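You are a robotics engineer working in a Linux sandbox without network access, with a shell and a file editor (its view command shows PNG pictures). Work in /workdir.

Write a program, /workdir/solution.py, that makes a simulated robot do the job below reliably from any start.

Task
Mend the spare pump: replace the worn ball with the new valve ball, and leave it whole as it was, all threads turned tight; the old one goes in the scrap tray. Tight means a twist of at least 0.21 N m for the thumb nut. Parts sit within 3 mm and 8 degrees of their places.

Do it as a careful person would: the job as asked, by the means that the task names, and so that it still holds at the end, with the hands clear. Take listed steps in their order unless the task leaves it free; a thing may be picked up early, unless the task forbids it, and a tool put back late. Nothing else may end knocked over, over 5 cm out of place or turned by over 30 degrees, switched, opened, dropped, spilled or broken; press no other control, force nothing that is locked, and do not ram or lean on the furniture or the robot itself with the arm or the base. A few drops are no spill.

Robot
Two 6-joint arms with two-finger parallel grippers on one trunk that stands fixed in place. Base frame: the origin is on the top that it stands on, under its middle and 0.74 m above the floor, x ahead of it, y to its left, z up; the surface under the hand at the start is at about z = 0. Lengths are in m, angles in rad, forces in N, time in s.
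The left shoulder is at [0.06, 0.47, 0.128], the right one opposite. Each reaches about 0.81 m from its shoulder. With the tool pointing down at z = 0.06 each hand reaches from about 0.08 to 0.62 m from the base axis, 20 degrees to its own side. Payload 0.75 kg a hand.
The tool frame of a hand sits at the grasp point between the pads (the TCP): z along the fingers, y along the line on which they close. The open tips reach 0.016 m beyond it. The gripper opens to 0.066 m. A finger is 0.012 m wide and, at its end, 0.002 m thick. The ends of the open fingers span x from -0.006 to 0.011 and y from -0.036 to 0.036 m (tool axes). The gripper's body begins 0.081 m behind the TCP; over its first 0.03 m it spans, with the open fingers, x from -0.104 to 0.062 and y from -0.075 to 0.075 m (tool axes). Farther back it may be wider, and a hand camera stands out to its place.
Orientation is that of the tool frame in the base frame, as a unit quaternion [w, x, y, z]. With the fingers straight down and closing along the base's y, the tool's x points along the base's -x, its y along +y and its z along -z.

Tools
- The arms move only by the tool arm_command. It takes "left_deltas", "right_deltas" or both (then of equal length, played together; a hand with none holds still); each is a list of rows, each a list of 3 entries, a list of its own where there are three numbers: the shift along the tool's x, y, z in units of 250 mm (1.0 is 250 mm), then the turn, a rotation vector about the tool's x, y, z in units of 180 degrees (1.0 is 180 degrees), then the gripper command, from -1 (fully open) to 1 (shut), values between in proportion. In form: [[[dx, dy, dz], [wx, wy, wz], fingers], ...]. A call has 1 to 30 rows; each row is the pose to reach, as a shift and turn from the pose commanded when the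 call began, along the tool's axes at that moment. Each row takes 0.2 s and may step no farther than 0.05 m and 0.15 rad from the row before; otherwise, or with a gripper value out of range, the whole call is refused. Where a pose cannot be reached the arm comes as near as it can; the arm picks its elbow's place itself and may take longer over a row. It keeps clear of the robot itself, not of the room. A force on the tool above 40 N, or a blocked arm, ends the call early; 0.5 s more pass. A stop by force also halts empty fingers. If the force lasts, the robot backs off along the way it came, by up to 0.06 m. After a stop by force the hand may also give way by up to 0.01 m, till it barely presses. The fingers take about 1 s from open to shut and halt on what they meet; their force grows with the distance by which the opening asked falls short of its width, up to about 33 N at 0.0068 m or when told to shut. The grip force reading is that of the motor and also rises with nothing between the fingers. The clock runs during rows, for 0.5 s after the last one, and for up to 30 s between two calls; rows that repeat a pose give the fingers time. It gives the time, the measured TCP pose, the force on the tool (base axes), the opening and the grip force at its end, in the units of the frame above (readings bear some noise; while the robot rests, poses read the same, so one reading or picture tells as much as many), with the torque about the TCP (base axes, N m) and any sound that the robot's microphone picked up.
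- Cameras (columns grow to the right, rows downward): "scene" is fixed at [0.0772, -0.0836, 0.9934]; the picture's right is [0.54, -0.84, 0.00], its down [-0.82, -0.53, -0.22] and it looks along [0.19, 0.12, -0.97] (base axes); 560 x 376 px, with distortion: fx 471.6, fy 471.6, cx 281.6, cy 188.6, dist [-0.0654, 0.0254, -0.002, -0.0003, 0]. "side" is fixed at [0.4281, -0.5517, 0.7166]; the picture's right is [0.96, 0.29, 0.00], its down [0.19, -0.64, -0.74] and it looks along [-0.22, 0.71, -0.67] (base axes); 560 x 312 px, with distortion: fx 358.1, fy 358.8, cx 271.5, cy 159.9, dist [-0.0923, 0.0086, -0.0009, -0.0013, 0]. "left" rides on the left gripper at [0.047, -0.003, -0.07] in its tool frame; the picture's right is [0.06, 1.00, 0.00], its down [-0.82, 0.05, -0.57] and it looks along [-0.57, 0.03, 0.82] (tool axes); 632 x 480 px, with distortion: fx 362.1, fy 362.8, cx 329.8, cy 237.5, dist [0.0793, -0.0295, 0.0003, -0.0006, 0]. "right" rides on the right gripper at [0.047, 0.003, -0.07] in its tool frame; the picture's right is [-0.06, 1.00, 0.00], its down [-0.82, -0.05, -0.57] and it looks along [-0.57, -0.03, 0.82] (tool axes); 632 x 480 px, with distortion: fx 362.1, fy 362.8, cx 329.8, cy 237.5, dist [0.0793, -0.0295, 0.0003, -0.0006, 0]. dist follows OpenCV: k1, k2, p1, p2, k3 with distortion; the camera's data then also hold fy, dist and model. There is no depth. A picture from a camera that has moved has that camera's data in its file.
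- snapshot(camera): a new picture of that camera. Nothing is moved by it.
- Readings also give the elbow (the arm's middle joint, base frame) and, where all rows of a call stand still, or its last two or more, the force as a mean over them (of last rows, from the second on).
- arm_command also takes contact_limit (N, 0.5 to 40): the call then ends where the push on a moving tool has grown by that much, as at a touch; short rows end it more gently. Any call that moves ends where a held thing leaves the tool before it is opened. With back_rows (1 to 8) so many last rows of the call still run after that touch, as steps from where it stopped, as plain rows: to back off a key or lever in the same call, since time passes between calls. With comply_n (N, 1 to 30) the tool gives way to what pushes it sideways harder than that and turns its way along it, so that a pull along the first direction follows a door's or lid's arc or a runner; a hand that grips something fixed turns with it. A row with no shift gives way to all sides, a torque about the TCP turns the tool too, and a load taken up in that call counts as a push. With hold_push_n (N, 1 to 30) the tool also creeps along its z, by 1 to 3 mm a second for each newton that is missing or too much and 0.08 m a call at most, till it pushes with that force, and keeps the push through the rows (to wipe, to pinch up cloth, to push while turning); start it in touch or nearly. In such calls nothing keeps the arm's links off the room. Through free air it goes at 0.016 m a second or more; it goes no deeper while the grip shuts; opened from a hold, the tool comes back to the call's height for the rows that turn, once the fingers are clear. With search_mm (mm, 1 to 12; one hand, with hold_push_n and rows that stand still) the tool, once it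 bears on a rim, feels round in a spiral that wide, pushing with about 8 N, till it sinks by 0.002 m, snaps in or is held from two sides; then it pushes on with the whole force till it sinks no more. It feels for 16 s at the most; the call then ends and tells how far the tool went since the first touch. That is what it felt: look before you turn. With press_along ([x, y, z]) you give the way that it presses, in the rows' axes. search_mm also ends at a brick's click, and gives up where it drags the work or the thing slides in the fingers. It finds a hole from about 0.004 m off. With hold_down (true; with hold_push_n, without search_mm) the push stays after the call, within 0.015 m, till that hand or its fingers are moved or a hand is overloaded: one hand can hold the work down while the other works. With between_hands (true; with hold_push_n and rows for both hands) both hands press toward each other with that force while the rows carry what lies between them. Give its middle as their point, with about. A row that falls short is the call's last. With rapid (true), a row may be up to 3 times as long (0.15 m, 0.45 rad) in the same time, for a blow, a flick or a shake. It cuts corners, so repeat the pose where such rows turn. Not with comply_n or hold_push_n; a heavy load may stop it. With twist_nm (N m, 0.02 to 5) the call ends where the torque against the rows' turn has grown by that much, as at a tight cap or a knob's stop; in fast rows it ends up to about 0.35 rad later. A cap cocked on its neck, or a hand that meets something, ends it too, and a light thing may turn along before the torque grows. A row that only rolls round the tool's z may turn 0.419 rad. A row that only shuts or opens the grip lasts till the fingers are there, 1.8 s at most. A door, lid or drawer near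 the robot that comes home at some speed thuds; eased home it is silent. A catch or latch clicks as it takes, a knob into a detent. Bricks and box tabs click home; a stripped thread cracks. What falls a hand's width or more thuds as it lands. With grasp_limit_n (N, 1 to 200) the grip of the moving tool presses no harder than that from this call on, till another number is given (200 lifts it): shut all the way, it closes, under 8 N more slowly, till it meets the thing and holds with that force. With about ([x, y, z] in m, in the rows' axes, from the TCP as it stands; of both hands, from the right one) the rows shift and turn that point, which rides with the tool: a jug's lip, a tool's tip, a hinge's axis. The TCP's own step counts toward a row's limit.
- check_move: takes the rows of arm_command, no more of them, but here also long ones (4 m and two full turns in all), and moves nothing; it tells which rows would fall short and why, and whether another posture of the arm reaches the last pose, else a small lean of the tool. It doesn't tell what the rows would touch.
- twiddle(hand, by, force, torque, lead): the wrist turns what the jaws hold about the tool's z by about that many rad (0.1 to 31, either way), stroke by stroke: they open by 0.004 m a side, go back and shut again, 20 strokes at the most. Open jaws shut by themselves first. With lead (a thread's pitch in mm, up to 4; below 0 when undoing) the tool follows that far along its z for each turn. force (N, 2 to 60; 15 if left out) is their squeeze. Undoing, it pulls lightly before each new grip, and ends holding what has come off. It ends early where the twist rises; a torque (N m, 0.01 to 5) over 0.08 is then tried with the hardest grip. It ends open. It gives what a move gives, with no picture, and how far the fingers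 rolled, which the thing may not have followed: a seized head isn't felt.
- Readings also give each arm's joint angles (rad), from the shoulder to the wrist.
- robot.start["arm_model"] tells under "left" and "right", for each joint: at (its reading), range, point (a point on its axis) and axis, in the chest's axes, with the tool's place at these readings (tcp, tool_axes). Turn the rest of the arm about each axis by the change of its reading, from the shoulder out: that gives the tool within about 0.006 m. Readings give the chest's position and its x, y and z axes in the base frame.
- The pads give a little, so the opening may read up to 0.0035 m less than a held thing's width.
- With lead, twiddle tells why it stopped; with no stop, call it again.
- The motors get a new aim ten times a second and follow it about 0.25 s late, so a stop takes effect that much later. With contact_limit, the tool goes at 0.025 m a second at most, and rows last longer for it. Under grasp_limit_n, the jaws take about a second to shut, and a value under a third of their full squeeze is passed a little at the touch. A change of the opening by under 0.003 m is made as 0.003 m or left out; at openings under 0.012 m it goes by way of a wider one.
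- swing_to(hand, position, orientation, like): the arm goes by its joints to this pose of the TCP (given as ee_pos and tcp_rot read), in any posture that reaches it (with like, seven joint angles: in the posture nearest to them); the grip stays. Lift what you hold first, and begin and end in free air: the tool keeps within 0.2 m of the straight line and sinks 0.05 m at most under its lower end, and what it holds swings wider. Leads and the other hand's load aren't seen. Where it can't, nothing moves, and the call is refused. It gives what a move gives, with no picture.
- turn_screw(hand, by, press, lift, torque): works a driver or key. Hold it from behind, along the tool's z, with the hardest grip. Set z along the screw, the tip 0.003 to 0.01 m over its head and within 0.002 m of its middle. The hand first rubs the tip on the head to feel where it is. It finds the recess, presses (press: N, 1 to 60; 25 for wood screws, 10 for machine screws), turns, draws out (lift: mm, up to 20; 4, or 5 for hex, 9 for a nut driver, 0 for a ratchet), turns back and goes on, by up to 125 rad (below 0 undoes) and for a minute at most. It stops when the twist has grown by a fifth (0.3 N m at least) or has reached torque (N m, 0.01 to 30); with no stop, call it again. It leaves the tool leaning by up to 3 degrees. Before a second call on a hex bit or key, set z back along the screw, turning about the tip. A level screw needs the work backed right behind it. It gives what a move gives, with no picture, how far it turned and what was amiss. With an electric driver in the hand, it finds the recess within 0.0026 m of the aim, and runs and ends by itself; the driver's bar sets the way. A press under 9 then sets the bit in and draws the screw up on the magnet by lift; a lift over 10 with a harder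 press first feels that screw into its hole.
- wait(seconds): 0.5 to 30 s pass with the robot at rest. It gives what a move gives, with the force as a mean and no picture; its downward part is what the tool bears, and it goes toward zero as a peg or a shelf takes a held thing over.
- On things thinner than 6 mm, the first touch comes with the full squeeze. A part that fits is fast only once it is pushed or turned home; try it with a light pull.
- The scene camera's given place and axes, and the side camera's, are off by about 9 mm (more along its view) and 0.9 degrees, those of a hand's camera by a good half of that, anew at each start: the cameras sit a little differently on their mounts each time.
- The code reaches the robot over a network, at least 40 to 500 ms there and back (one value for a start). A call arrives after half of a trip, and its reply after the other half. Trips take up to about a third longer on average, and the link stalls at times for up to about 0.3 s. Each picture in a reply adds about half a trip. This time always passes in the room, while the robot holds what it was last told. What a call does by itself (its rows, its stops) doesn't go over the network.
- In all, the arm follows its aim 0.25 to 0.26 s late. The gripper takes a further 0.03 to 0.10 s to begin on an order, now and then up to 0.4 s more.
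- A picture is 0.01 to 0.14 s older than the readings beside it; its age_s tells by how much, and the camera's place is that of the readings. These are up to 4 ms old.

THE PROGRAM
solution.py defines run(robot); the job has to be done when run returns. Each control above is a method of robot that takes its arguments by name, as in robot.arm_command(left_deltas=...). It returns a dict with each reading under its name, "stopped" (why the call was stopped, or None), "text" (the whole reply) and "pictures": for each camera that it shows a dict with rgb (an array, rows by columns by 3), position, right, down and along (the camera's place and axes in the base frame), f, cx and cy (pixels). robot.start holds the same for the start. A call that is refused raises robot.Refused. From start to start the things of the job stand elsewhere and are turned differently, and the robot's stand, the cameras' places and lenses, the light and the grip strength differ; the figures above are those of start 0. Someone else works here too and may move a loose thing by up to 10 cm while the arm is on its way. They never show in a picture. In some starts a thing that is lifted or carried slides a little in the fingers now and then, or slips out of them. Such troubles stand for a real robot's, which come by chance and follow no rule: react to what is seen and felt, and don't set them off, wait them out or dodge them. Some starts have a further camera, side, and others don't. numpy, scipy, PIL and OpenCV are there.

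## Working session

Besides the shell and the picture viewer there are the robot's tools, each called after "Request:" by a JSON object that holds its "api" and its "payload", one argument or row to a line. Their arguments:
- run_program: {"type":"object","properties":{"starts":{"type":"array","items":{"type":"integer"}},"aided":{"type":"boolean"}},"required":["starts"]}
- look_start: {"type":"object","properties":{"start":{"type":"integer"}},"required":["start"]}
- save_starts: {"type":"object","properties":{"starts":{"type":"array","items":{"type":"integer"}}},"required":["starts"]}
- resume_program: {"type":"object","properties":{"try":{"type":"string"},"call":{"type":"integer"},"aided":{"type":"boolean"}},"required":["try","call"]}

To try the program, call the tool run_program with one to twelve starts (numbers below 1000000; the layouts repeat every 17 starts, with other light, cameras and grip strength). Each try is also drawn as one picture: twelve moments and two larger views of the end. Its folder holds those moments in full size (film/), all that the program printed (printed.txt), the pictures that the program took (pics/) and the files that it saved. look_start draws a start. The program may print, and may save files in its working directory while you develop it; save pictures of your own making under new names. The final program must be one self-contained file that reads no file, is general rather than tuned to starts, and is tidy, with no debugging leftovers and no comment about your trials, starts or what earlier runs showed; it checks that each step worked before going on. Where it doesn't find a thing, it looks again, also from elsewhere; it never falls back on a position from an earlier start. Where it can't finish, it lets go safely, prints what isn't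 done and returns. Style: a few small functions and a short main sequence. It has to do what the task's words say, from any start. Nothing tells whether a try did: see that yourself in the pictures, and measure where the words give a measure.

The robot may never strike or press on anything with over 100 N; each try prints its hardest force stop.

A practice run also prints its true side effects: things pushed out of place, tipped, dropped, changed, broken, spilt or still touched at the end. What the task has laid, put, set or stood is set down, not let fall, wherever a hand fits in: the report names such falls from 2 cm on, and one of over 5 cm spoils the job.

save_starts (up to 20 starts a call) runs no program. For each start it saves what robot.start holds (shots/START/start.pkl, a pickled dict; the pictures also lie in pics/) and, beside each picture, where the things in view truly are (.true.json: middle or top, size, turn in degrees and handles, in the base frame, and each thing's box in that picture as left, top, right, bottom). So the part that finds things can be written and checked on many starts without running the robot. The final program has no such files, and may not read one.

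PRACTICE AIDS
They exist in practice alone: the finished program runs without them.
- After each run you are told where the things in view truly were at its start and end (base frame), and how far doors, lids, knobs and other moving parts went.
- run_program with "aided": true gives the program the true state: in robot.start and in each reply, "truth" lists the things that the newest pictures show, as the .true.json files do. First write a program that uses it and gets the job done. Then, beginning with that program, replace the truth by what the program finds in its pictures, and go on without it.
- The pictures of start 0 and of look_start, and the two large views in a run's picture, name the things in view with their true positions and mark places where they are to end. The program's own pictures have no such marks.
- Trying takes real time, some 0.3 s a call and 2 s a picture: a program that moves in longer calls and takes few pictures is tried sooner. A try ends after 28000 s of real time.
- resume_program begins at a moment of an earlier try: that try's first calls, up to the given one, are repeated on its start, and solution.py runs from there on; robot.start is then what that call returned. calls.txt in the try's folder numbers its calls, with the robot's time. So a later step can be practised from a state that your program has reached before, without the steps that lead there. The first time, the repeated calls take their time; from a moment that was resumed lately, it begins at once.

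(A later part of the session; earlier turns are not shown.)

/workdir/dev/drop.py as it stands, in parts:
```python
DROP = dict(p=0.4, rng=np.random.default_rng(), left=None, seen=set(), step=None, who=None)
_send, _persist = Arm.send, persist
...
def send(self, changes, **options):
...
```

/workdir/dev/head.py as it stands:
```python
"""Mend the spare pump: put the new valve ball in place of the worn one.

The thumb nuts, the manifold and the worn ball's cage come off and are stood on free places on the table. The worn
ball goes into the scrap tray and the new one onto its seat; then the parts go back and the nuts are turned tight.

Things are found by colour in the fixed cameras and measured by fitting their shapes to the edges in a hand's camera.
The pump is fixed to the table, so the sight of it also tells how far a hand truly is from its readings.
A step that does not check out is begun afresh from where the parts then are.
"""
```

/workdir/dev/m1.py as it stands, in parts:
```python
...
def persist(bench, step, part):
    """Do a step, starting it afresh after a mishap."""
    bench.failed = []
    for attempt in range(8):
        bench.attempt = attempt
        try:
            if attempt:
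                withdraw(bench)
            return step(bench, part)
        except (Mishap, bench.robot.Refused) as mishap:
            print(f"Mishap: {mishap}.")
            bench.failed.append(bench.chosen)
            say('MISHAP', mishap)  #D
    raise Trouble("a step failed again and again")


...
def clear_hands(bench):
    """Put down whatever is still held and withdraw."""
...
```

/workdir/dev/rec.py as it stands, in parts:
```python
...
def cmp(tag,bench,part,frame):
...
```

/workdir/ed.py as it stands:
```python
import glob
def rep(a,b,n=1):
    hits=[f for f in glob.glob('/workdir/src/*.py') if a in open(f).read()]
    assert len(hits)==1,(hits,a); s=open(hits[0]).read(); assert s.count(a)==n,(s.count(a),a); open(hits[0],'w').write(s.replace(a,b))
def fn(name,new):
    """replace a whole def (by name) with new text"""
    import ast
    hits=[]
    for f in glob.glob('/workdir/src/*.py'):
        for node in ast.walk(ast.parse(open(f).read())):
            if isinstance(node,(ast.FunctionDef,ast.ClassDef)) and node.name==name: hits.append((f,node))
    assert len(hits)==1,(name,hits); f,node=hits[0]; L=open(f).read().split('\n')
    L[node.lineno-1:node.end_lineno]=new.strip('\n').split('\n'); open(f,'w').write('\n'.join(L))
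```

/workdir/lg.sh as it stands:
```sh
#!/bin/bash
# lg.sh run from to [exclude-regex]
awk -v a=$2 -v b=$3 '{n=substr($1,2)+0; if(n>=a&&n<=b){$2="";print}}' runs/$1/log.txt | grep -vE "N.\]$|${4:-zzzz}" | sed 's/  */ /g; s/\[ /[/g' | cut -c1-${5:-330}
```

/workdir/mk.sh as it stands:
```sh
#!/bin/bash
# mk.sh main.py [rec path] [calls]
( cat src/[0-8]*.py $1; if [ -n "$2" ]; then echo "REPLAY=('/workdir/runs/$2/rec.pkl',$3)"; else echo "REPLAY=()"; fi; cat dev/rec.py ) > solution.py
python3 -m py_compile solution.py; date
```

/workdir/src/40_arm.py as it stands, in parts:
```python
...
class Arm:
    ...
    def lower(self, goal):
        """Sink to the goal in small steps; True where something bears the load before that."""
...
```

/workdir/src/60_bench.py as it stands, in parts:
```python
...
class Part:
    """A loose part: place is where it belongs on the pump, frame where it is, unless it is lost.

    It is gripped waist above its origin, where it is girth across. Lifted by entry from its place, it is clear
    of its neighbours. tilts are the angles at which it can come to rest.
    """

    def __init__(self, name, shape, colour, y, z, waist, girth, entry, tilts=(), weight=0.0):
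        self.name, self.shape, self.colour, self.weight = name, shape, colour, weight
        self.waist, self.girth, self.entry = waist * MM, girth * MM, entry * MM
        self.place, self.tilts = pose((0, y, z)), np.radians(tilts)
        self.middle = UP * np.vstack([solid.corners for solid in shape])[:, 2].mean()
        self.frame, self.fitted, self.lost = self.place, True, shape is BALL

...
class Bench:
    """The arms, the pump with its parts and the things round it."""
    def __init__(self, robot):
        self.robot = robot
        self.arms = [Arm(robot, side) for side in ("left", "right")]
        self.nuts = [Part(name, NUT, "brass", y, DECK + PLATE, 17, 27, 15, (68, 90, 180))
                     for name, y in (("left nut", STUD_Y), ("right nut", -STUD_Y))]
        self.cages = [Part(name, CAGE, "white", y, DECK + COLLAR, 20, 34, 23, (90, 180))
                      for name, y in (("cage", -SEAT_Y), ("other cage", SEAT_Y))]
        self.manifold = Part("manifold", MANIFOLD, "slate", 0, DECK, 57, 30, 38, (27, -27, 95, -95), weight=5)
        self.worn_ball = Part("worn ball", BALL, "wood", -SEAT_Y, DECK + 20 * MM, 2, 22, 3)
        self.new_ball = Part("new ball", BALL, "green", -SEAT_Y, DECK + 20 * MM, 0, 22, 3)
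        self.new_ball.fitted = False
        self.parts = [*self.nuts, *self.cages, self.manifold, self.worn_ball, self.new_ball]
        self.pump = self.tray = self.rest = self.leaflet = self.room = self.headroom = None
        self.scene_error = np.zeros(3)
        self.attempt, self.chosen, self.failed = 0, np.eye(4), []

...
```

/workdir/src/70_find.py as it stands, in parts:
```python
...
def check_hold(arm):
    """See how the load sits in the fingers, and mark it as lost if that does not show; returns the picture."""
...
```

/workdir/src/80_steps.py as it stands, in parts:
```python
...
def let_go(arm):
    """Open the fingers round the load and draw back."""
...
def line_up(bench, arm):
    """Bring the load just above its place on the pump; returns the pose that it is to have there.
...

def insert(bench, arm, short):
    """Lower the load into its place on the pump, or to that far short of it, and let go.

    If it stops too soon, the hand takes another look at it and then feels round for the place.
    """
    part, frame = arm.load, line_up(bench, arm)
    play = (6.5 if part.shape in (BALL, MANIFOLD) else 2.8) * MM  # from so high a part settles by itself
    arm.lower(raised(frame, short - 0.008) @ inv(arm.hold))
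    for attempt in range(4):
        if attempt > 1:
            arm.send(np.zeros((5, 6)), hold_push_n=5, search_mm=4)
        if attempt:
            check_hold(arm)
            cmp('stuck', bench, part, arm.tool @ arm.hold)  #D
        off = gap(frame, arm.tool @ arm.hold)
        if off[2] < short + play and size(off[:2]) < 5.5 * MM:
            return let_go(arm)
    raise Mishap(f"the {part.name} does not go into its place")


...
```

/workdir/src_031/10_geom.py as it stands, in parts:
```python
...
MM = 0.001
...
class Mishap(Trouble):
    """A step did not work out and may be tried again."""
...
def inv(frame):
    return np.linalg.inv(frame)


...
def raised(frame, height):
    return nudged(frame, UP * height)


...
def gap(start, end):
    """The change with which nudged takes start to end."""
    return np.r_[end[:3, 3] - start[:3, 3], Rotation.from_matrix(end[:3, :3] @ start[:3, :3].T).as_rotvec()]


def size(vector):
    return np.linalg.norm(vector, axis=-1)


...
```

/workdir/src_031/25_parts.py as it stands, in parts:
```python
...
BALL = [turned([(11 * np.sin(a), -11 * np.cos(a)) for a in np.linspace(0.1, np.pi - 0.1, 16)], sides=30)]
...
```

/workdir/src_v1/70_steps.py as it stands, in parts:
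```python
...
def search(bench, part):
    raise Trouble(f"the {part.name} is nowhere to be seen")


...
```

```bash
cd /workdir && python3 - <<'P'
from ed import *
fn('insert','''def insert(bench, arm, short):
    """Lower the load into its place on the pump, or to that far short of it, and let go.

    If it stops too soon, the hand takes another look at it and then, unless it is a ball, feels round for the place.
    """
    part, frame = arm.load, line_up(bench, arm)
    arm.lower(raised(frame, short - 0.008) @ inv(arm.hold))
    for attempt in range(2 if part.shape is BALL else 4):
        if attempt > 1:
            arm.send(np.zeros((5, 6)), hold_push_n=5, search_mm=4)
        if attempt:
            check_hold(arm)
            cmp('stuck', bench, part, arm.tool @ arm.hold)  #D
        off = gap(frame, arm.tool @ arm.hold)
        if off[2] < short + part.play and size(off[:2]) < 5 * MM:
            return let_go(arm)
    raise Mishap(f"the {part.name} does not go into its place")
''')
rep('''    of its neighbours. tilts are the angles at which it can come to rest.
''','''    of its neighbours; from play above it, it settles by itself. tilts are the angles at which it can come to rest.
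''')
rep("waist, girth, entry, tilts=(), weight=0.0):","waist, girth, entry, play, tilts=(), weight=0.0):")
rep("self.waist, self.girth, self.entry = waist * MM, girth * MM, entry * MM","self.waist, self.girth, self.entry, self.play = waist * MM, girth * MM, entry * MM, play * MM")
rep("17, 27, 15, (68","17, 27, 15, 3, (68")
rep("20, 34, 23, (90","20, 34, 23, 3, (90")
rep("57, 30, 38, (27","57, 30, 38, 6.5, (27")
rep("MM, 2, 22, 3)","MM, 2, 22, 3, 9)")
rep("MM, 0, 22, 3)","MM, 0, 22, 3, 9)")
P
cat > dev/drop3.py <<'P'


def run(robot):
    bench = Bench(robot)
    DROP['p'] = 1
    try:
        _persist(bench, find, bench.new_ball)
        for nut in bench.nuts:
            persist(bench, take_off, nut)
        for nut in bench.nuts * 2:
            persist(bench, take_off, nut)
        print('done')
    except Trouble as t: print(t)
    clear_hands(bench)
P
cat dev/m1.py dev/drop.py dev/drop3.py > dev/tmp.py; sed -i 's/print(f"Mishap: {mishap}.")/pass/' dev/tmp.py; ./final.sh; ./mk.sh dev/tmp.py
```

```text
unused globals []
unused methods []
unused attrs set()
1601 lines; longest functions [(20, 'recognise'), (21, 'hover'), (21, 'line_up'), (21, 'locate'), (22, 'free_place'), (29, 'fit_edges')]
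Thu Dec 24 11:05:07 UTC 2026
```

Request:
{"api": "run_program", "payload": {
  "starts": [104,105,106,107,108,109,110,112,113,114,115,117],
  "aided": true
}}

```text
start 104: the program ran to its end; ended at 406 s after 188 calls; force stops 0; side effects: pump nut0 on the floor; picture: runs/035_start104/film.png
truly, at the start (base frame, m): valve ball middle [0.379, 0.056, 0.011], turned -167.0 degrees; manifold middle [0.285, -0.04, 0.122], turned -90.0 degrees; thumb nut middle [0.285, 0.07, 0.11], turned -90.0 degrees; thumb nut middle [0.285, -0.15, 0.11], turned -90.0 degrees; pump scrap top [0.321, 0.213, 0.004], turned 69.0 degrees; scrap tray middle [0.321, 0.213, 0.015], turned 69.0 degrees; ball rest middle [0.365, -0.29, 0.006], turned -90.0 degrees; leaflet middle [0.55, -0.064, 0.133], turned -97.0 degrees
truly, at the end (base frame, m): valve ball middle [0.379, 0.056, 0.011], turned -167.0 degrees; manifold middle [0.285, -0.04, 0.122], turned -90.0 degrees; thumb nut middle [0.293, 0.08, -0.728], turned 136.0 degrees; thumb nut middle [0.285, -0.15, 0.11], turned -90.0 degrees; pump scrap top [0.321, 0.213, 0.004], turned 69.0 degrees; ball rest middle [0.365, -0.29, 0.006], turned -90.0 degrees; scrap tray middle [0.321, 0.213, 0.015], turned 69.0 degrees; sealed spares carton middle [0.645, -0.405, 0.015], turned -94.0 degrees; sealed lacquer tin middle [0.655, 0.49, 0.039], turned -45.0 degrees
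the left nut is nowhere to be seen
wall 497 cpu 61 11:14:17

start 105: the program ran to its end; ended at 657 s after 416 calls; force stops 0; side effects: pump nut1 was dropped, not set down; pump nut0 was dropped, not set down; picture: runs/035_start105/film.png
truly, at the start (base frame, m): valve ball middle [0.195, -0.158, 0.011], turned -2.0 degrees; manifold middle [0.285, -0.04, 0.122], turned -90.0 degrees; thumb nut middle [0.285, 0.07, 0.11], turned -90.0 degrees; thumb nut middle [0.285, -0.15, 0.11], turned -90.0 degrees; pump scrap top [0.32, 0.238, 0.004], turned -71.0 degrees; scrap tray middle [0.32, 0.238, 0.015], turned -71.0 degrees; ball rest middle [0.365, -0.29, 0.006], turned -90.0 degrees; leaflet middle [0.603, -0.008, 0.133], turned -85.0 degrees
truly, at the end (base frame, m): valve ball middle [0.195, -0.158, 0.011], turned -2.0 degrees; manifold middle [0.285, -0.04, 0.122], turned -90.0 degrees; thumb nut middle [0.111, 0.165, 0.013], turned -37.0 degrees; thumb nut middle [0.317, -0.442, 0.012], turned 30.0 degrees; pump scrap top [0.336, 0.246, 0.004], turned -59.0 degrees; ball rest middle [0.365, -0.29, 0.006], turned -90.0 degrees; scrap tray middle [0.336, 0.246, 0.015], turned -59.0 degrees; sealed lacquer tin middle [0.655, 0.49, 0.039], turned -45.0 degrees; sealed spares carton middle [0.645, -0.405, 0.015], turned -94.0 degrees
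done
wall 917 cpu 111 11:21:17

start 106: the program ran to its end; ended at 697 s after 413 calls; force stops 0; side effects: none; picture: runs/035_start106/film.png
truly, at the start (base frame, m): valve ball middle [0.393, 0.041, 0.011], turned 95.0 degrees; manifold middle [0.235, 0.01, 0.122], turned -90.0 degrees; thumb nut middle [0.235, 0.12, 0.11], turned -90.0 degrees; thumb nut middle [0.235, -0.1, 0.11], turned -90.0 degrees; pump scrap top [0.293, 0.223, 0.004], turned -62.0 degrees; scrap tray middle [0.293, 0.223, 0.015], turned -62.0 degrees; ball rest middle [0.315, -0.24, 0.006], turned -90.0 degrees; leaflet middle [0.536, 0.063, 0.133], turned -90.0 degrees
truly, at the end (base frame, m): valve ball middle [0.393, 0.041, 0.011], turned 95.0 degrees; manifold middle [0.235, 0.01, 0.122], turned -90.0 degrees; thumb nut middle [0.429, 0.467, 0.012], turned -104.0 degrees; thumb nut middle [0.224, -0.207, 0.012], turned -11.0 degrees; pump scrap top [0.293, 0.223, 0.004], turned -62.0 degrees; ball rest middle [0.315, -0.24, 0.006], turned -90.0 degrees; scrap tray middle [0.293, 0.223, 0.015], turned -62.0 degrees; sealed spares carton middle [0.595, 0.375, 0.015], turned -84.0 degrees; sealed spares carton middle [0.595, -0.355, 0.015], turned -94.0 degrees; sealed lacquer tin middle [0.605, 0.54, 0.039], turned -45.0 degrees; painted swatch middle [0.615, -0.51, 0.009], turned -120.0 degrees
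done
wall 924 cpu 101 11:21:24

start 107: the program ran to its end; ended at 628 s after 480 calls; force stops 0; side effects: none; picture: runs/035_start107/film.png
truly, at the start (base frame, m): valve ball middle [0.137, -0.198, 0.011], turned -30.0 degrees; manifold middle [0.185, 0.06, 0.122], turned -90.0 degrees; thumb nut middle [0.185, 0.17, 0.11], turned -90.0 degrees; thumb nut middle [0.185, -0.05, 0.11], turned -90.0 degrees; pump scrap top [0.313, 0.113, 0.004], turned 19.0 degrees; scrap tray middle [0.313, 0.113, 0.015], turned 19.0 degrees; ball rest middle [0.265, -0.19, 0.006], turned -90.0 degrees; leaflet middle [0.517, 0.08, 0.133], turned -94.0 degrees
truly, at the end (base frame, m): valve ball middle [0.137, -0.198, 0.011], turned -30.0 degrees; manifold middle [0.185, 0.06, 0.122], turned -90.0 degrees; thumb nut middle [-0.006, 0.208, 0.012], turned 91.0 degrees; thumb nut middle [-0.022, -0.362, 0.013], turned 31.0 degrees; pump scrap top [0.313, 0.113, 0.004], turned 19.0 degrees; ball rest middle [0.265, -0.19, 0.006], turned -90.0 degrees; sealed spares carton middle [0.545, 0.425, 0.015], turned -84.0 degrees; sealed spares carton middle [0.545, -0.305, 0.015], turned -94.0 degrees; painted swatch middle [0.565, -0.46, 0.009], turned -120.0 degrees; sealed lacquer tin middle [0.555, 0.59, 0.039], turned -45.0 degrees; scrap tray middle [0.313, 0.113, 0.015], turned 19.0 degrees; sealed lacquer tin middle [0.555, -0.69, 0.039], turned -113.0 degrees
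a step failed again and again
wall 831 cpu 97 11:20:11

start 108: the program ran to its end; ended at 676 s after 340 calls; force stops 0; side effects: none; picture: runs/035_start108/film.png
truly, at the start (base frame, m): valve ball middle [0.38, -0.078, 0.011], turned -170.0 degrees; manifold middle [0.235, 0.01, 0.122], turned -90.0 degrees; thumb nut middle [0.235, 0.12, 0.11], turned -90.0 degrees; thumb nut middle [0.235, -0.1, 0.11], turned -90.0 degrees; pump scrap top [0.324, 0.236, 0.004], turned 66.0 degrees; scrap tray middle [0.324, 0.236, 0.015], turned 66.0 degrees; leaflet middle [0.53, 0.008, 0.133], turned -94.0 degrees; ball rest middle [0.315, -0.24, 0.006], turned -90.0 degrees
truly, at the end (base frame, m): valve ball middle [0.38, -0.078, 0.011], turned -170.0 degrees; manifold middle [0.235, 0.01, 0.122], turned -90.0 degrees; thumb nut middle [-0.007, 0.248, 0.012], turned -103.0 degrees; thumb nut middle [0.194, -0.256, 0.012], turned 12.0 degrees; pump scrap top [0.324, 0.236, 0.004], turned 66.0 degrees; scrap tray middle [0.324, 0.236, 0.015], turned 66.0 degrees; ball rest middle [0.315, -0.24, 0.006], turned -90.0 degrees; sealed spares carton middle [0.595, 0.375, 0.015], turned -84.0 degrees; sealed lacquer tin middle [0.605, 0.54, 0.039], turned -45.0 degrees; sealed spares carton middle [0.595, -0.355, 0.015], turned -94.0 degrees; painted swatch middle [0.615, -0.51, 0.009], turned -120.0 degrees
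the left nut is nowhere to be seen
wall 833 cpu 98 11:20:17

start 109: the program ran to its end; ended at 667 s after 408 calls; force stops 0; side effects: none; picture: runs/035_start109/film.png
truly, at the start (base frame, m): valve ball middle [0.472, -0.304, 0.011], turned -47.0 degrees; manifold middle [0.285, -0.04, 0.122], turned -90.0 degrees; thumb nut middle [0.285, 0.07, 0.11], turned -90.0 degrees; thumb nut middle [0.285, -0.15, 0.11], turned -90.0 degrees; pump scrap top [0.282, 0.188, 0.004], turned -118.0 degrees; scrap tray middle [0.282, 0.188, 0.015], turned -118.0 degrees; ball rest middle [0.365, -0.29, 0.006], turned -90.0 degrees; leaflet middle [0.575, -0.008, 0.133], turned -96.0 degrees
truly, at the end (base frame, m): valve ball middle [0.472, -0.304, 0.011], turned -47.0 degrees; manifold middle [0.285, -0.04, 0.122], turned -90.0 degrees; thumb nut middle [0.165, 0.218, 0.013], turned -174.0 degrees; thumb nut middle [0.268, -0.325, 0.013], turned 116.0 degrees; pump scrap top [0.282, 0.188, 0.004], turned -118.0 degrees; ball rest middle [0.365, -0.29, 0.006], turned -90.0 degrees; scrap tray middle [0.282, 0.188, 0.015], turned -118.0 degrees; sealed lacquer tin middle [0.655, 0.49, 0.039], turned -45.0 degrees; sealed spares carton middle [0.645, -0.405, 0.015], turned -94.0 degrees
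done
wall 860 cpu 102 11:20:43

start 110: the program ran to its end; ended at 334 s after 157 calls; force stops 0; side effects: none; picture: runs/035_start110/film.png
truly, at the start (base frame, m): valve ball middle [0.36, 0.009, 0.011], turned -64.0 degrees; manifold middle [0.235, 0.01, 0.122], turned -90.0 degrees; thumb nut middle [0.235, 0.12, 0.11], turned -90.0 degrees; thumb nut middle [0.235, -0.1, 0.11], turned -90.0 degrees; pump scrap top [0.271, 0.222, 0.004], turned 19.0 degrees; scrap tray middle [0.271, 0.222, 0.015], turned 19.0 degrees; ball rest middle [0.315, -0.24, 0.006], turned -90.0 degrees; leaflet middle [0.541, -0.01, 0.133], turned -79.0 degrees
truly, at the end (base frame, m): valve ball middle [0.36, 0.009, 0.011], turned -64.0 degrees; manifold middle [0.235, 0.01, 0.122], turned -90.0 degrees; thumb nut middle [-0.072, 0.445, 0.012], turned 8.0 degrees; thumb nut middle [0.235, -0.1, 0.11], turned -90.0 degrees; pump scrap top [0.271, 0.222, 0.004], turned 19.0 degrees; ball rest middle [0.315, -0.24, 0.006], turned -90.0 degrees; scrap tray middle [0.271, 0.222, 0.015], turned 19.0 degrees; sealed spares carton middle [0.595, 0.375, 0.015], turned -84.0 degrees; sealed spares carton middle [0.595, -0.355, 0.015], turned -94.0 degrees; sealed lacquer tin middle [0.605, 0.54, 0.039], turned -45.0 degrees; painted swatch middle [0.615, -0.51, 0.009], turned -120.0 degrees
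the left nut is nowhere to be seen
wall 397 cpu 42 11:13:23

start 112: the program ran to its end; ended at 368 s after 155 calls; force stops 0; side effects: pump nut0 on the floor; picture: runs/035_start112/film.png
truly, at the start (base frame, m): valve ball middle [0.447, -0.164, 0.011], turned 161.0 degrees; manifold middle [0.285, -0.04, 0.122], turned -90.0 degrees; thumb nut middle [0.285, 0.07, 0.11], turned -90.0 degrees; thumb nut middle [0.285, -0.15, 0.11], turned -90.0 degrees; pump scrap top [0.392, 0.197, 0.004], turned -147.0 degrees; scrap tray middle [0.392, 0.197, 0.015], turned -147.0 degrees; ball rest middle [0.365, -0.29, 0.006], turned -90.0 degrees; leaflet middle [0.6, -0.042, 0.133], turned -87.0 degrees
truly, at the end (base frame, m): valve ball middle [0.447, -0.164, 0.011], turned 161.0 degrees; manifold middle [0.285, -0.04, 0.122], turned -90.0 degrees; thumb nut middle [-0.557, -0.186, -0.728], turned -161.0 degrees; thumb nut middle [0.285, -0.15, 0.11], turned -90.0 degrees; pump scrap top [0.392, 0.197, 0.004], turned -147.0 degrees; ball rest middle [0.365, -0.29, 0.006], turned -90.0 degrees; scrap tray middle [0.392, 0.197, 0.015], turned -147.0 degrees; sealed lacquer tin middle [0.655, 0.49, 0.039], turned -45.0 degrees; sealed spares carton middle [0.645, -0.405, 0.015], turned -94.0 degrees; sealed spares carton middle [0.645, 0.325, 0.015], turned -84.0 degrees
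the left nut is nowhere to be seen
wall 433 cpu 40 11:13:11

start 113: the program ran to its end; ended at 699 s after 416 calls; force stops 0; side effects: none; picture: runs/035_start113/film.png
truly, at the start (base frame, m): valve ball middle [0.175, -0.164, 0.011], turned -114.0 degrees; manifold middle [0.285, -0.04, 0.122], turned -90.0 degrees; thumb nut middle [0.285, 0.07, 0.11], turned -90.0 degrees; thumb nut middle [0.285, -0.15, 0.11], turned -90.0 degrees; pump scrap top [0.322, 0.16, 0.004], turned -2.0 degrees; scrap tray middle [0.322, 0.16, 0.015], turned -2.0 degrees; ball rest middle [0.365, -0.29, 0.006], turned -90.0 degrees; leaflet middle [0.566, -0.029, 0.133], turned -71.0 degrees
truly, at the end (base frame, m): valve ball middle [0.175, -0.164, 0.011], turned -114.0 degrees; manifold middle [0.285, -0.04, 0.122], turned -90.0 degrees; thumb nut middle [0.19, 0.237, 0.012], turned -86.0 degrees; thumb nut middle [0.329, -0.456, 0.012], turned 15.0 degrees; pump scrap top [0.322, 0.16, 0.004], turned -2.0 degrees; ball rest middle [0.365, -0.29, 0.006], turned -90.0 degrees; scrap tray middle [0.322, 0.16, 0.015], turned -2.0 degrees; sealed spares carton middle [0.645, -0.405, 0.015], turned -94.0 degrees; sealed lacquer tin middle [0.655, 0.49, 0.039], turned -45.0 degrees
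done
wall 896 cpu 100 11:21:44

start 114: the program ran to its end; ended at 630 s after 387 calls; force stops 0; side effects: none; picture: runs/035_start114/film.png
truly, at the start (base frame, m): valve ball middle [0.29, -0.056, 0.011], turned 47.0 degrees; manifold middle [0.185, -0.04, 0.122], turned -90.0 degrees; thumb nut middle [0.185, 0.07, 0.11], turned -90.0 degrees; thumb nut middle [0.185, -0.15, 0.11], turned -90.0 degrees; pump scrap top [0.299, 0.252, 0.004], turned -81.0 degrees; leaflet middle [0.472, -0.098, 0.133], turned -96.0 degrees; scrap tray middle [0.299, 0.252, 0.015], turned -81.0 degrees; ball rest middle [0.265, -0.29, 0.006], turned -90.0 degrees
truly, at the end (base frame, m): valve ball middle [0.29, -0.056, 0.011], turned 47.0 degrees; manifold middle [0.185, -0.04, 0.122], turned -90.0 degrees; thumb nut middle [0.433, 0.3, 0.012], turned -4.0 degrees; thumb nut middle [0.303, -0.152, 0.012], turned 62.0 degrees; pump scrap top [0.299, 0.252, 0.004], turned -81.0 degrees; ball rest middle [0.265, -0.29, 0.006], turned -90.0 degrees; scrap tray middle [0.299, 0.252, 0.015], turned -81.0 degrees; sealed spares carton middle [0.545, -0.405, 0.015], turned -94.0 degrees; sealed lacquer tin middle [0.555, 0.49, 0.039], turned -45.0 degrees; sealed spares carton middle [0.545, 0.325, 0.015], turned -84.0 degrees; leaflet middle [0.472, -0.098, 0.133], turned -96.0 degrees; painted swatch middle [0.565, -0.56, 0.009], turned -120.0 degrees
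done
wall 841 cpu 94 11:20:23

start 115: the program ran to its end; ended at 1830 s after 856 calls; force stops 0; side effects: none; picture: runs/035_start115/film.png
truly, at the start (base frame, m): valve ball middle [0.09, -0.025, 0.011], turned 23.0 degrees; manifold middle [0.235, 0.06, 0.122], turned -90.0 degrees; thumb nut middle [0.235, 0.17, 0.11], turned -90.0 degrees; thumb nut middle [0.235, -0.05, 0.11], turned -90.0 degrees; pump scrap top [0.304, 0.279, 0.004], turned 7.0 degrees; scrap tray middle [0.304, 0.279, 0.015], turned 7.0 degrees; leaflet middle [0.503, 0.088, 0.133], turned -85.0 degrees; ball rest middle [0.315, -0.19, 0.006], turned -90.0 degrees; painted swatch middle [0.615, -0.46, 0.009], turned -120.0 degrees
truly, at the end (base frame, m): valve ball middle [0.09, -0.025, 0.011], turned 23.0 degrees; manifold middle [0.235, 0.06, 0.122], turned -90.0 degrees; thumb nut middle [0.021, 0.407, 0.014], turned 167.0 degrees; thumb nut middle [0.125, -0.218, 0.012], turned 153.0 degrees; pump scrap top [0.302, 0.264, 0.004], turned 15.0 degrees; scrap tray middle [0.302, 0.264, 0.015], turned 15.0 degrees; ball rest middle [0.315, -0.19, 0.006], turned -90.0 degrees; sealed spares carton middle [0.595, 0.425, 0.015], turned -84.0 degrees; sealed spares carton middle [0.595, -0.305, 0.015], turned -94.0 degrees; painted swatch middle [0.615, -0.46, 0.009], turned -120.0 degrees; sealed lacquer tin middle [0.605, 0.59, 0.039], turned -45.0 degrees; leaflet middle [0.503, 0.088, 0.133], turned -85.0 degrees
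a step failed again and again
wall 2174 cpu 277 11:42:59

start 117: the program ran to its end; ended at 301 s after 170 calls; force stops 0; side effects: none; picture: runs/035_start117/film.png
truly, at the start (base frame, m): valve ball middle [0.274, 0.118, 0.011], turned 132.0 degrees; manifold middle [0.135, 0.01, 0.122], turned -90.0 degrees; thumb nut middle [0.135, 0.12, 0.11], turned -90.0 degrees; thumb nut middle [0.135, -0.1, 0.11], turned -90.0 degrees; pump scrap top [0.084, 0.193, 0.004], turned -158.0 degrees; leaflet middle [0.412, -0.002, 0.133], turned -80.0 degrees; sealed spares carton middle [0.495, -0.355, 0.015], turned -94.0 degrees; painted swatch middle [0.515, -0.51, 0.009], turned -120.0 degrees; scrap tray middle [0.084, 0.193, 0.015], turned -158.0 degrees; ball rest middle [0.215, -0.24, 0.006], turned -90.0 degrees; sealed spares carton middle [0.495, 0.375, 0.015], turned -84.0 degrees; sealed lacquer tin middle [0.505, -0.74, 0.039], turned -113.0 degrees
truly, at the end (base frame, m): valve ball middle [0.274, 0.118, 0.011], turned 132.0 degrees; manifold middle [0.135, 0.01, 0.122], turned -90.0 degrees; thumb nut middle [0.101, 0.238, 0.018], turned -165.0 degrees; thumb nut middle [0.135, -0.1, 0.11], turned -90.0 degrees; pump scrap top [0.065, 0.207, 0.004], turned -165.0 degrees; ball rest middle [0.215, -0.24, 0.006], turned -90.0 degrees; sealed spares carton middle [0.495, 0.375, 0.015], turned -84.0 degrees; sealed spares carton middle [0.495, -0.355, 0.015], turned -94.0 degrees; sealed lacquer tin middle [0.505, 0.54, 0.039], turned -45.0 degrees; painted swatch middle [0.515, -0.51, 0.009], turned -120.0 degrees; scrap tray middle [0.065, 0.207, 0.015], turned -165.0 degrees
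a step failed again and again
wall 365 cpu 35 11:12:50
```

```bash
cd /workdir && cat > t53.py <<'P'
import glob,re,sys,numpy as np
for f in sorted(glob.glob(f'runs/{sys.argv[1]}*/log.txt')):
    L=open(f).read().split('\n'); pump=[l for l in L if re.match(r'#\d+ \S+ pump ',l)]; out=[]
    P=np.array(re.findall(r'-?\d*\.\d+',pump[-1].split('pump')[1])[:2],float)
    for i,l in enumerate(L):
        m=re.search(r'DROP (\w+ nut) \[(.*)\]',l)
        if not m: continue
        p=np.array(m[2].split(),float); fd=next((x for x in L[i:] if re.search(f'found {m[1]} '+r'\[',x)),None)
        q=None if fd is None else P+np.array(fd.split('[')[1].split(']')[0].split(),float)[:2]/1000
        r=(p[:2]-P)*100
        out.append(f"({r[0]:.0f},{r[1]:.0f},z{p[2]*100:.0f})->{'?' if q is None else round(np.linalg.norm(q-p[:2])*100)}")
    print(f[14:17],*out)
P
python3 t53.py 035; for s in 107 108 117; do echo == $s; ./lg.sh 035_start$s 60 900 ' fit |settle|lower|flip| err |free|recognised|lift|loose|stroke|NOT SEEN|arm_comm|hold|open|grip|detour|check_move' 100 | tail -14; done
```

```text
104 (-2,13,z21)->20
105 (-3,15,z21)->8 (-2,-13,z21)->26 (-8,29,z21)->0 (-1,-24,z15)->2 (-4,22,z14)->6 (-4,-24,z14)->1
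106 (0,11,z21)->4 (-1,-13,z21)->34 (7,34,z21)->12 (-1,-26,z17)->2 (7,34,z10)->3 (-9,-21,z21)->1
107 (-0,11,z12)->0 (-13,-18,z21)->3 (7,22,z17)->10 (-8,-26,z22)->22
108 (-1,13,z21)->17 (1,-13,z21)->15 (-2,23,z21)->23
109 (-4,12,z21)->5 (0,-13,z21)->2 (-10,27,z10)->3 (-3,-25,z6)->1 (7,34,z21)->5 (3,-42,z21)->5
110 (-3,13,z21)->19
112 (-1,14,z21)->?
113 (-0,11,z11)->0 (-0,-12,z21)->0 (-12,25,z17)->6 (-3,-24,z17)->6 (-4,30,z12)->6 (-1,-25,z10)->3
114 (-1,16,z21)->27 (0,-11,z21)->21 (-1,28,z13)->2 (13,-40,z6)->1 (-6,25,z13)->3 (1,-19,z21)->1
115 (0,11,z12)->0 (-1,-15,z21)->7 (-14,15,z10)->1 (0,-32,z9)->3 (8,33,z14)->29
117 (4,15,z21)->8
== 107
#250 found right nut [-212.7 -433.3 7.6] tilt [28.6 44.5] yaw 57.7 true [-207. -422. 13.] 68
#271 found right nut [-211.2 -431.2 7.2] tilt [27.7 44.5] yaw 58.4 true [-207. -422. 13.] 68
#299 found right nut [-211.1 -433.4 9.3] tilt [23.7 47.8] yaw 63.2 true [-207. -422. 13.] 68
#385 MISHAP there is no room for a hand round the right nut
#390 found right nut [-206.3 -428. 6.3] tilt [23.2 46.9] yaw 63.2 true [-207. -422. 13.] 68
#406 plan right nut right 83.7 [-28. 29. -42.]
#408 spot right nut [-204. -440.8 5.1] tilt [23.1 48.4] yaw 64.0 true [-207. -422. 13.] 68
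#410 spot right nut [-202.5 -441. 4.8] tilt [22.7 48.6] yaw 64.4 true [-207. -422. 13.] 68
#412 MISHAP the right arm was stopped: out of reach
#428 MISHAP there is no room for a hand round the right nut
#441 MISHAP there is no room for a hand round the right nut
#454 MISHAP there is no room for a hand round the right nut
#467 MISHAP there is no room for a hand round the right nut
#480 MISHAP there is no room for a hand round the right nut
== 108
#255 found left nut [-237.3 243.1 23.9] tilt [0.1 1.8] yaw -0.1 true [-242. 238. 12.] 180
#256 plan left nut left 77.5 [-18. -31. 79.]
#259 spot left nut [-222.5 250.4 22. ] tilt [2.2 -0.5] yaw -0.1 true [-242. 238. 12.] 180
#260 plan left nut left 76.7 [0. 36. -78.]
#263 spot left nut [-240.1 226.2 32.1] tilt [-0. -3.4] yaw -0.2 true [-242. 238. 12.] 180
#263 plan left nut left 77.1 [31. -18. -13.]
#266 spot left nut [-240.6 245.1 26.8] tilt [0.5 -0.6] yaw -0.2 true [-242. 238. 12.] 180
#290 found left nut [-244.5 234.5 24.7] tilt [-1.3 2.6] yaw -0.1 true [-242. 238. 12.] 180
#291 plan left nut left 76.7 [-18. -31. 80.]
#296 spot left nut [-223.6 250.6 22.6] tilt [2.1 -0.6] yaw -0.2 true [-242. 238. 12.] 180
#297 plan left nut left 76.8 [0. 36. -77.]
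#300 spot left nut [-240.1 226.5 32.1] tilt [-0.1 -3.3] yaw -0.2 true [-242. 238. 12.] 180
#300 plan left nut left 77.1 [31. -18. -13.]
#303 spot left nut [-240.7 245.1 26.9] tilt [0.3 -0.6] yaw -0.2 true [-242. 238. 12.] 180
== 117
#118 spot left nut [-23.1 212.4 19.6] tilt [-14.1 55.5] yaw 104.3 true [-27. 225. 18.] 90
#124 spot left nut [-23.4 213.7 19. ] tilt [-13.9 55.5] yaw 104.1 true [-27. 225. 18.] 90
#128 plan left nut left 139.1 [-0. -0. 1.]
#130 spot left nut [-24.1 214.6 17.1] tilt [-13.2 55.2] yaw 103.5 true [-30. 228. 18.] 90
#132 spot left nut [-27.4 216.8 18.9] tilt [-13.8 55.6] yaw 104.0 true [-30. 228. 18.] 90
#141 spot left nut [-27.7 216.8 18.3] tilt [-13.7 55.6] yaw 103.8 true [-30. 228. 18.] 90
#145 plan left nut left 102.7 [6. -23. 3.]
#147 spot left nut [-27. 216.2 20.1] tilt [-14.4 55.4] yaw 104.6 true [-31. 229. 18.] 90
#149 spot left nut [-27.4 216.7 19.9] tilt [-14.4 55.4] yaw 104.5 true [-31. 229. 18.] 90
#154 spot left nut [-27.7 217.4 18.9] tilt [-14. 55.5] yaw 104.2 true [-31. 229. 18.] 90
#158 plan left nut left 115.0 [6. -23. 4.]
#160 spot left nut [-27.8 215.9 20.2] tilt [-14.8 55.3] yaw 104.9 true [-32. 228. 18.] 90
#162 spot left nut [-28.5 216.1 19.9] tilt [-14.6 55.4] yaw 104.8 true [-32. 228. 18.] 90
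#167 spot left nut [-28.4 217.2 19.2] tilt [-14.6 55.4] yaw 104.8 true [-32. 228. 18.] 90
```

```bash
cd /workdir && ls && wc -l src/*.py dev/*.py && cat mk.sh final.sh
```

```text
__pycache__
an1.py
an2.py
an3.py
ba.py
cache
cache_cage.pkl
cache_side.pkl
cands.pkl
cs.py
dev
dv.py
ed.py
final.sh
fing.pkl
fing.py
fing2.py
fing3.py
lag.pkl
lg.sh
mk.sh
mkstate.py
mock.py
mont.py
p1.py
pics
rp.py
runs
shots
sm.sh
solution.py
src
src_015
src_017
src_025
src_026
src_029
src_030
src_031
src_v1
start0
t1.py
t10.py
t11.py
t12.py
t13.py
t14.py
t15.py
t16.py
t17.py
t18.py
t19.py
t2.py
t20.py
t21.py
t22.py
t23.py
t24.py
t25.py
t26.py
t27.py
t28.py
t29.py
t3.py
t30.py
t31.py
t32.py
t33.py
t33b.py
t34.py
t35.py
t36.py
t37.py
t38.py
t39.py
t4.py
t40.py
t41.py
t42.py
t43.py
t44.py
t45.py
t46.py
t47.py
t48.py
t49.py
t5.py
t50.out
t50.py
t51.py
t52.py
t53.py
t6.py
t7.py
t8.py
t9.py
tab.py
tmp_looks17.pkl
tmp_res.pkl
tmp_slips.pkl
view
    77 src/10_geom.py
    72 src/20_shape.py
    30 src/25_parts.py
   272 src/30_vision.py
   272 src/40_arm.py
    67 src/50_scene.py
   196 src/60_bench.py
   286 src/70_find.py
   268 src/80_steps.py
    22 dev/drop.py
    29 dev/drop2.py
    14 dev/drop3.py
    23 dev/e1.py
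    25 dev/e2.py
    24 dev/e3.py
    16 dev/e4.py
    41 dev/e5.py
    22 dev/e6.py
     9 dev/head.py
    16 dev/inj.py
    57 dev/lib0.py
    79 dev/m1.py
    54 dev/m1_017.py
    53 dev/m1_025.py
    61 dev/m1_026.py
    79 dev/m1_029.py
    79 dev/m1_030.py
    82 dev/m2.py
    95 dev/m3.py
    19 dev/probe.py
    56 dev/rec.py
    19 dev/side.py
     2 dev/states.py
   115 dev/tmp.py
  2631 total
#!/bin/bash
# mk.sh main.py [rec path] [calls]
( cat src/[0-8]*.py $1; if [ -n "$2" ]; then echo "REPLAY=('/workdir/runs/$2/rec.pkl',$3)"; else echo "REPLAY=()"; fi; cat dev/rec.py ) > solution.py
python3 -m py_compile solution.py; date
#!/bin/bash
cat dev/head.py src/[0-8]*.py dev/m1.py | grep -v '#D$' > solution.py
python3 -m py_compile solution.py
awk 'length>120{print FILENAME": "NR": "length}' solution.py
grep -nE "\b(say|st|tr|cmp|DEBUG|g6|truth|open)\(" solution.py
python3 - <<'P'
import ast,collections,builtins,symtable
src=open('solution.py').read(); T=ast.parse(src)
loads=collections.Counter(n.id for n in ast.walk(T) if isinstance(n,ast.Name) and isinstance(n.ctx,ast.Load))
attrs=collections.Counter(n.attr for n in ast.walk(T) if isinstance(n,ast.Attribute) and isinstance(n.ctx,ast.Load))
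top=symtable.symtable(src,'s','exec'); G={s.get_name() for s in top.get_symbols() if s.is_assigned() or s.is_imported()}
print('unused globals',[g for g in G if not loads[g]])
print('unused methods',[f.name for c in T.body if isinstance(c,ast.ClassDef) for f in c.body if isinstance(f,ast.FunctionDef) and not attrs[f.name] and f.name!='__init__'])
print('unused attrs',{n.attr for n in ast.walk(T) if isinstance(n,ast.Attribute) and isinstance(n.ctx,ast.Store) and not attrs[n.attr]})
for f in ast.walk(T):
    if isinstance(f,ast.FunctionDef):
        N=[n for n in ast.walk(f) if isinstance(n,ast.Name)]
        un=({n.id for n in N if isinstance(n.ctx,ast.Store)}|{a.arg for a in f.args.args})-{n.id for n in N if isinstance(n.ctx,ast.Load)}-{'_','self'}
        if un: print('unused in',f.name,un)
def walk(t):
    for s in t.get_symbols():
        if s.is_global() and s.get_name() not in G and not hasattr(builtins,s.get_name()): print('undefined',t.get_name(),s.get_name())
    for c in t.get_children(): walk(c)
walk(top)
print(len(src.split('\n')),'lines; longest functions',sorted([(f.end_lineno-f.lineno+1,f.name) for f in ast.walk(T) if isinstance(f,ast.FunctionDef)])[-6:])
P
```

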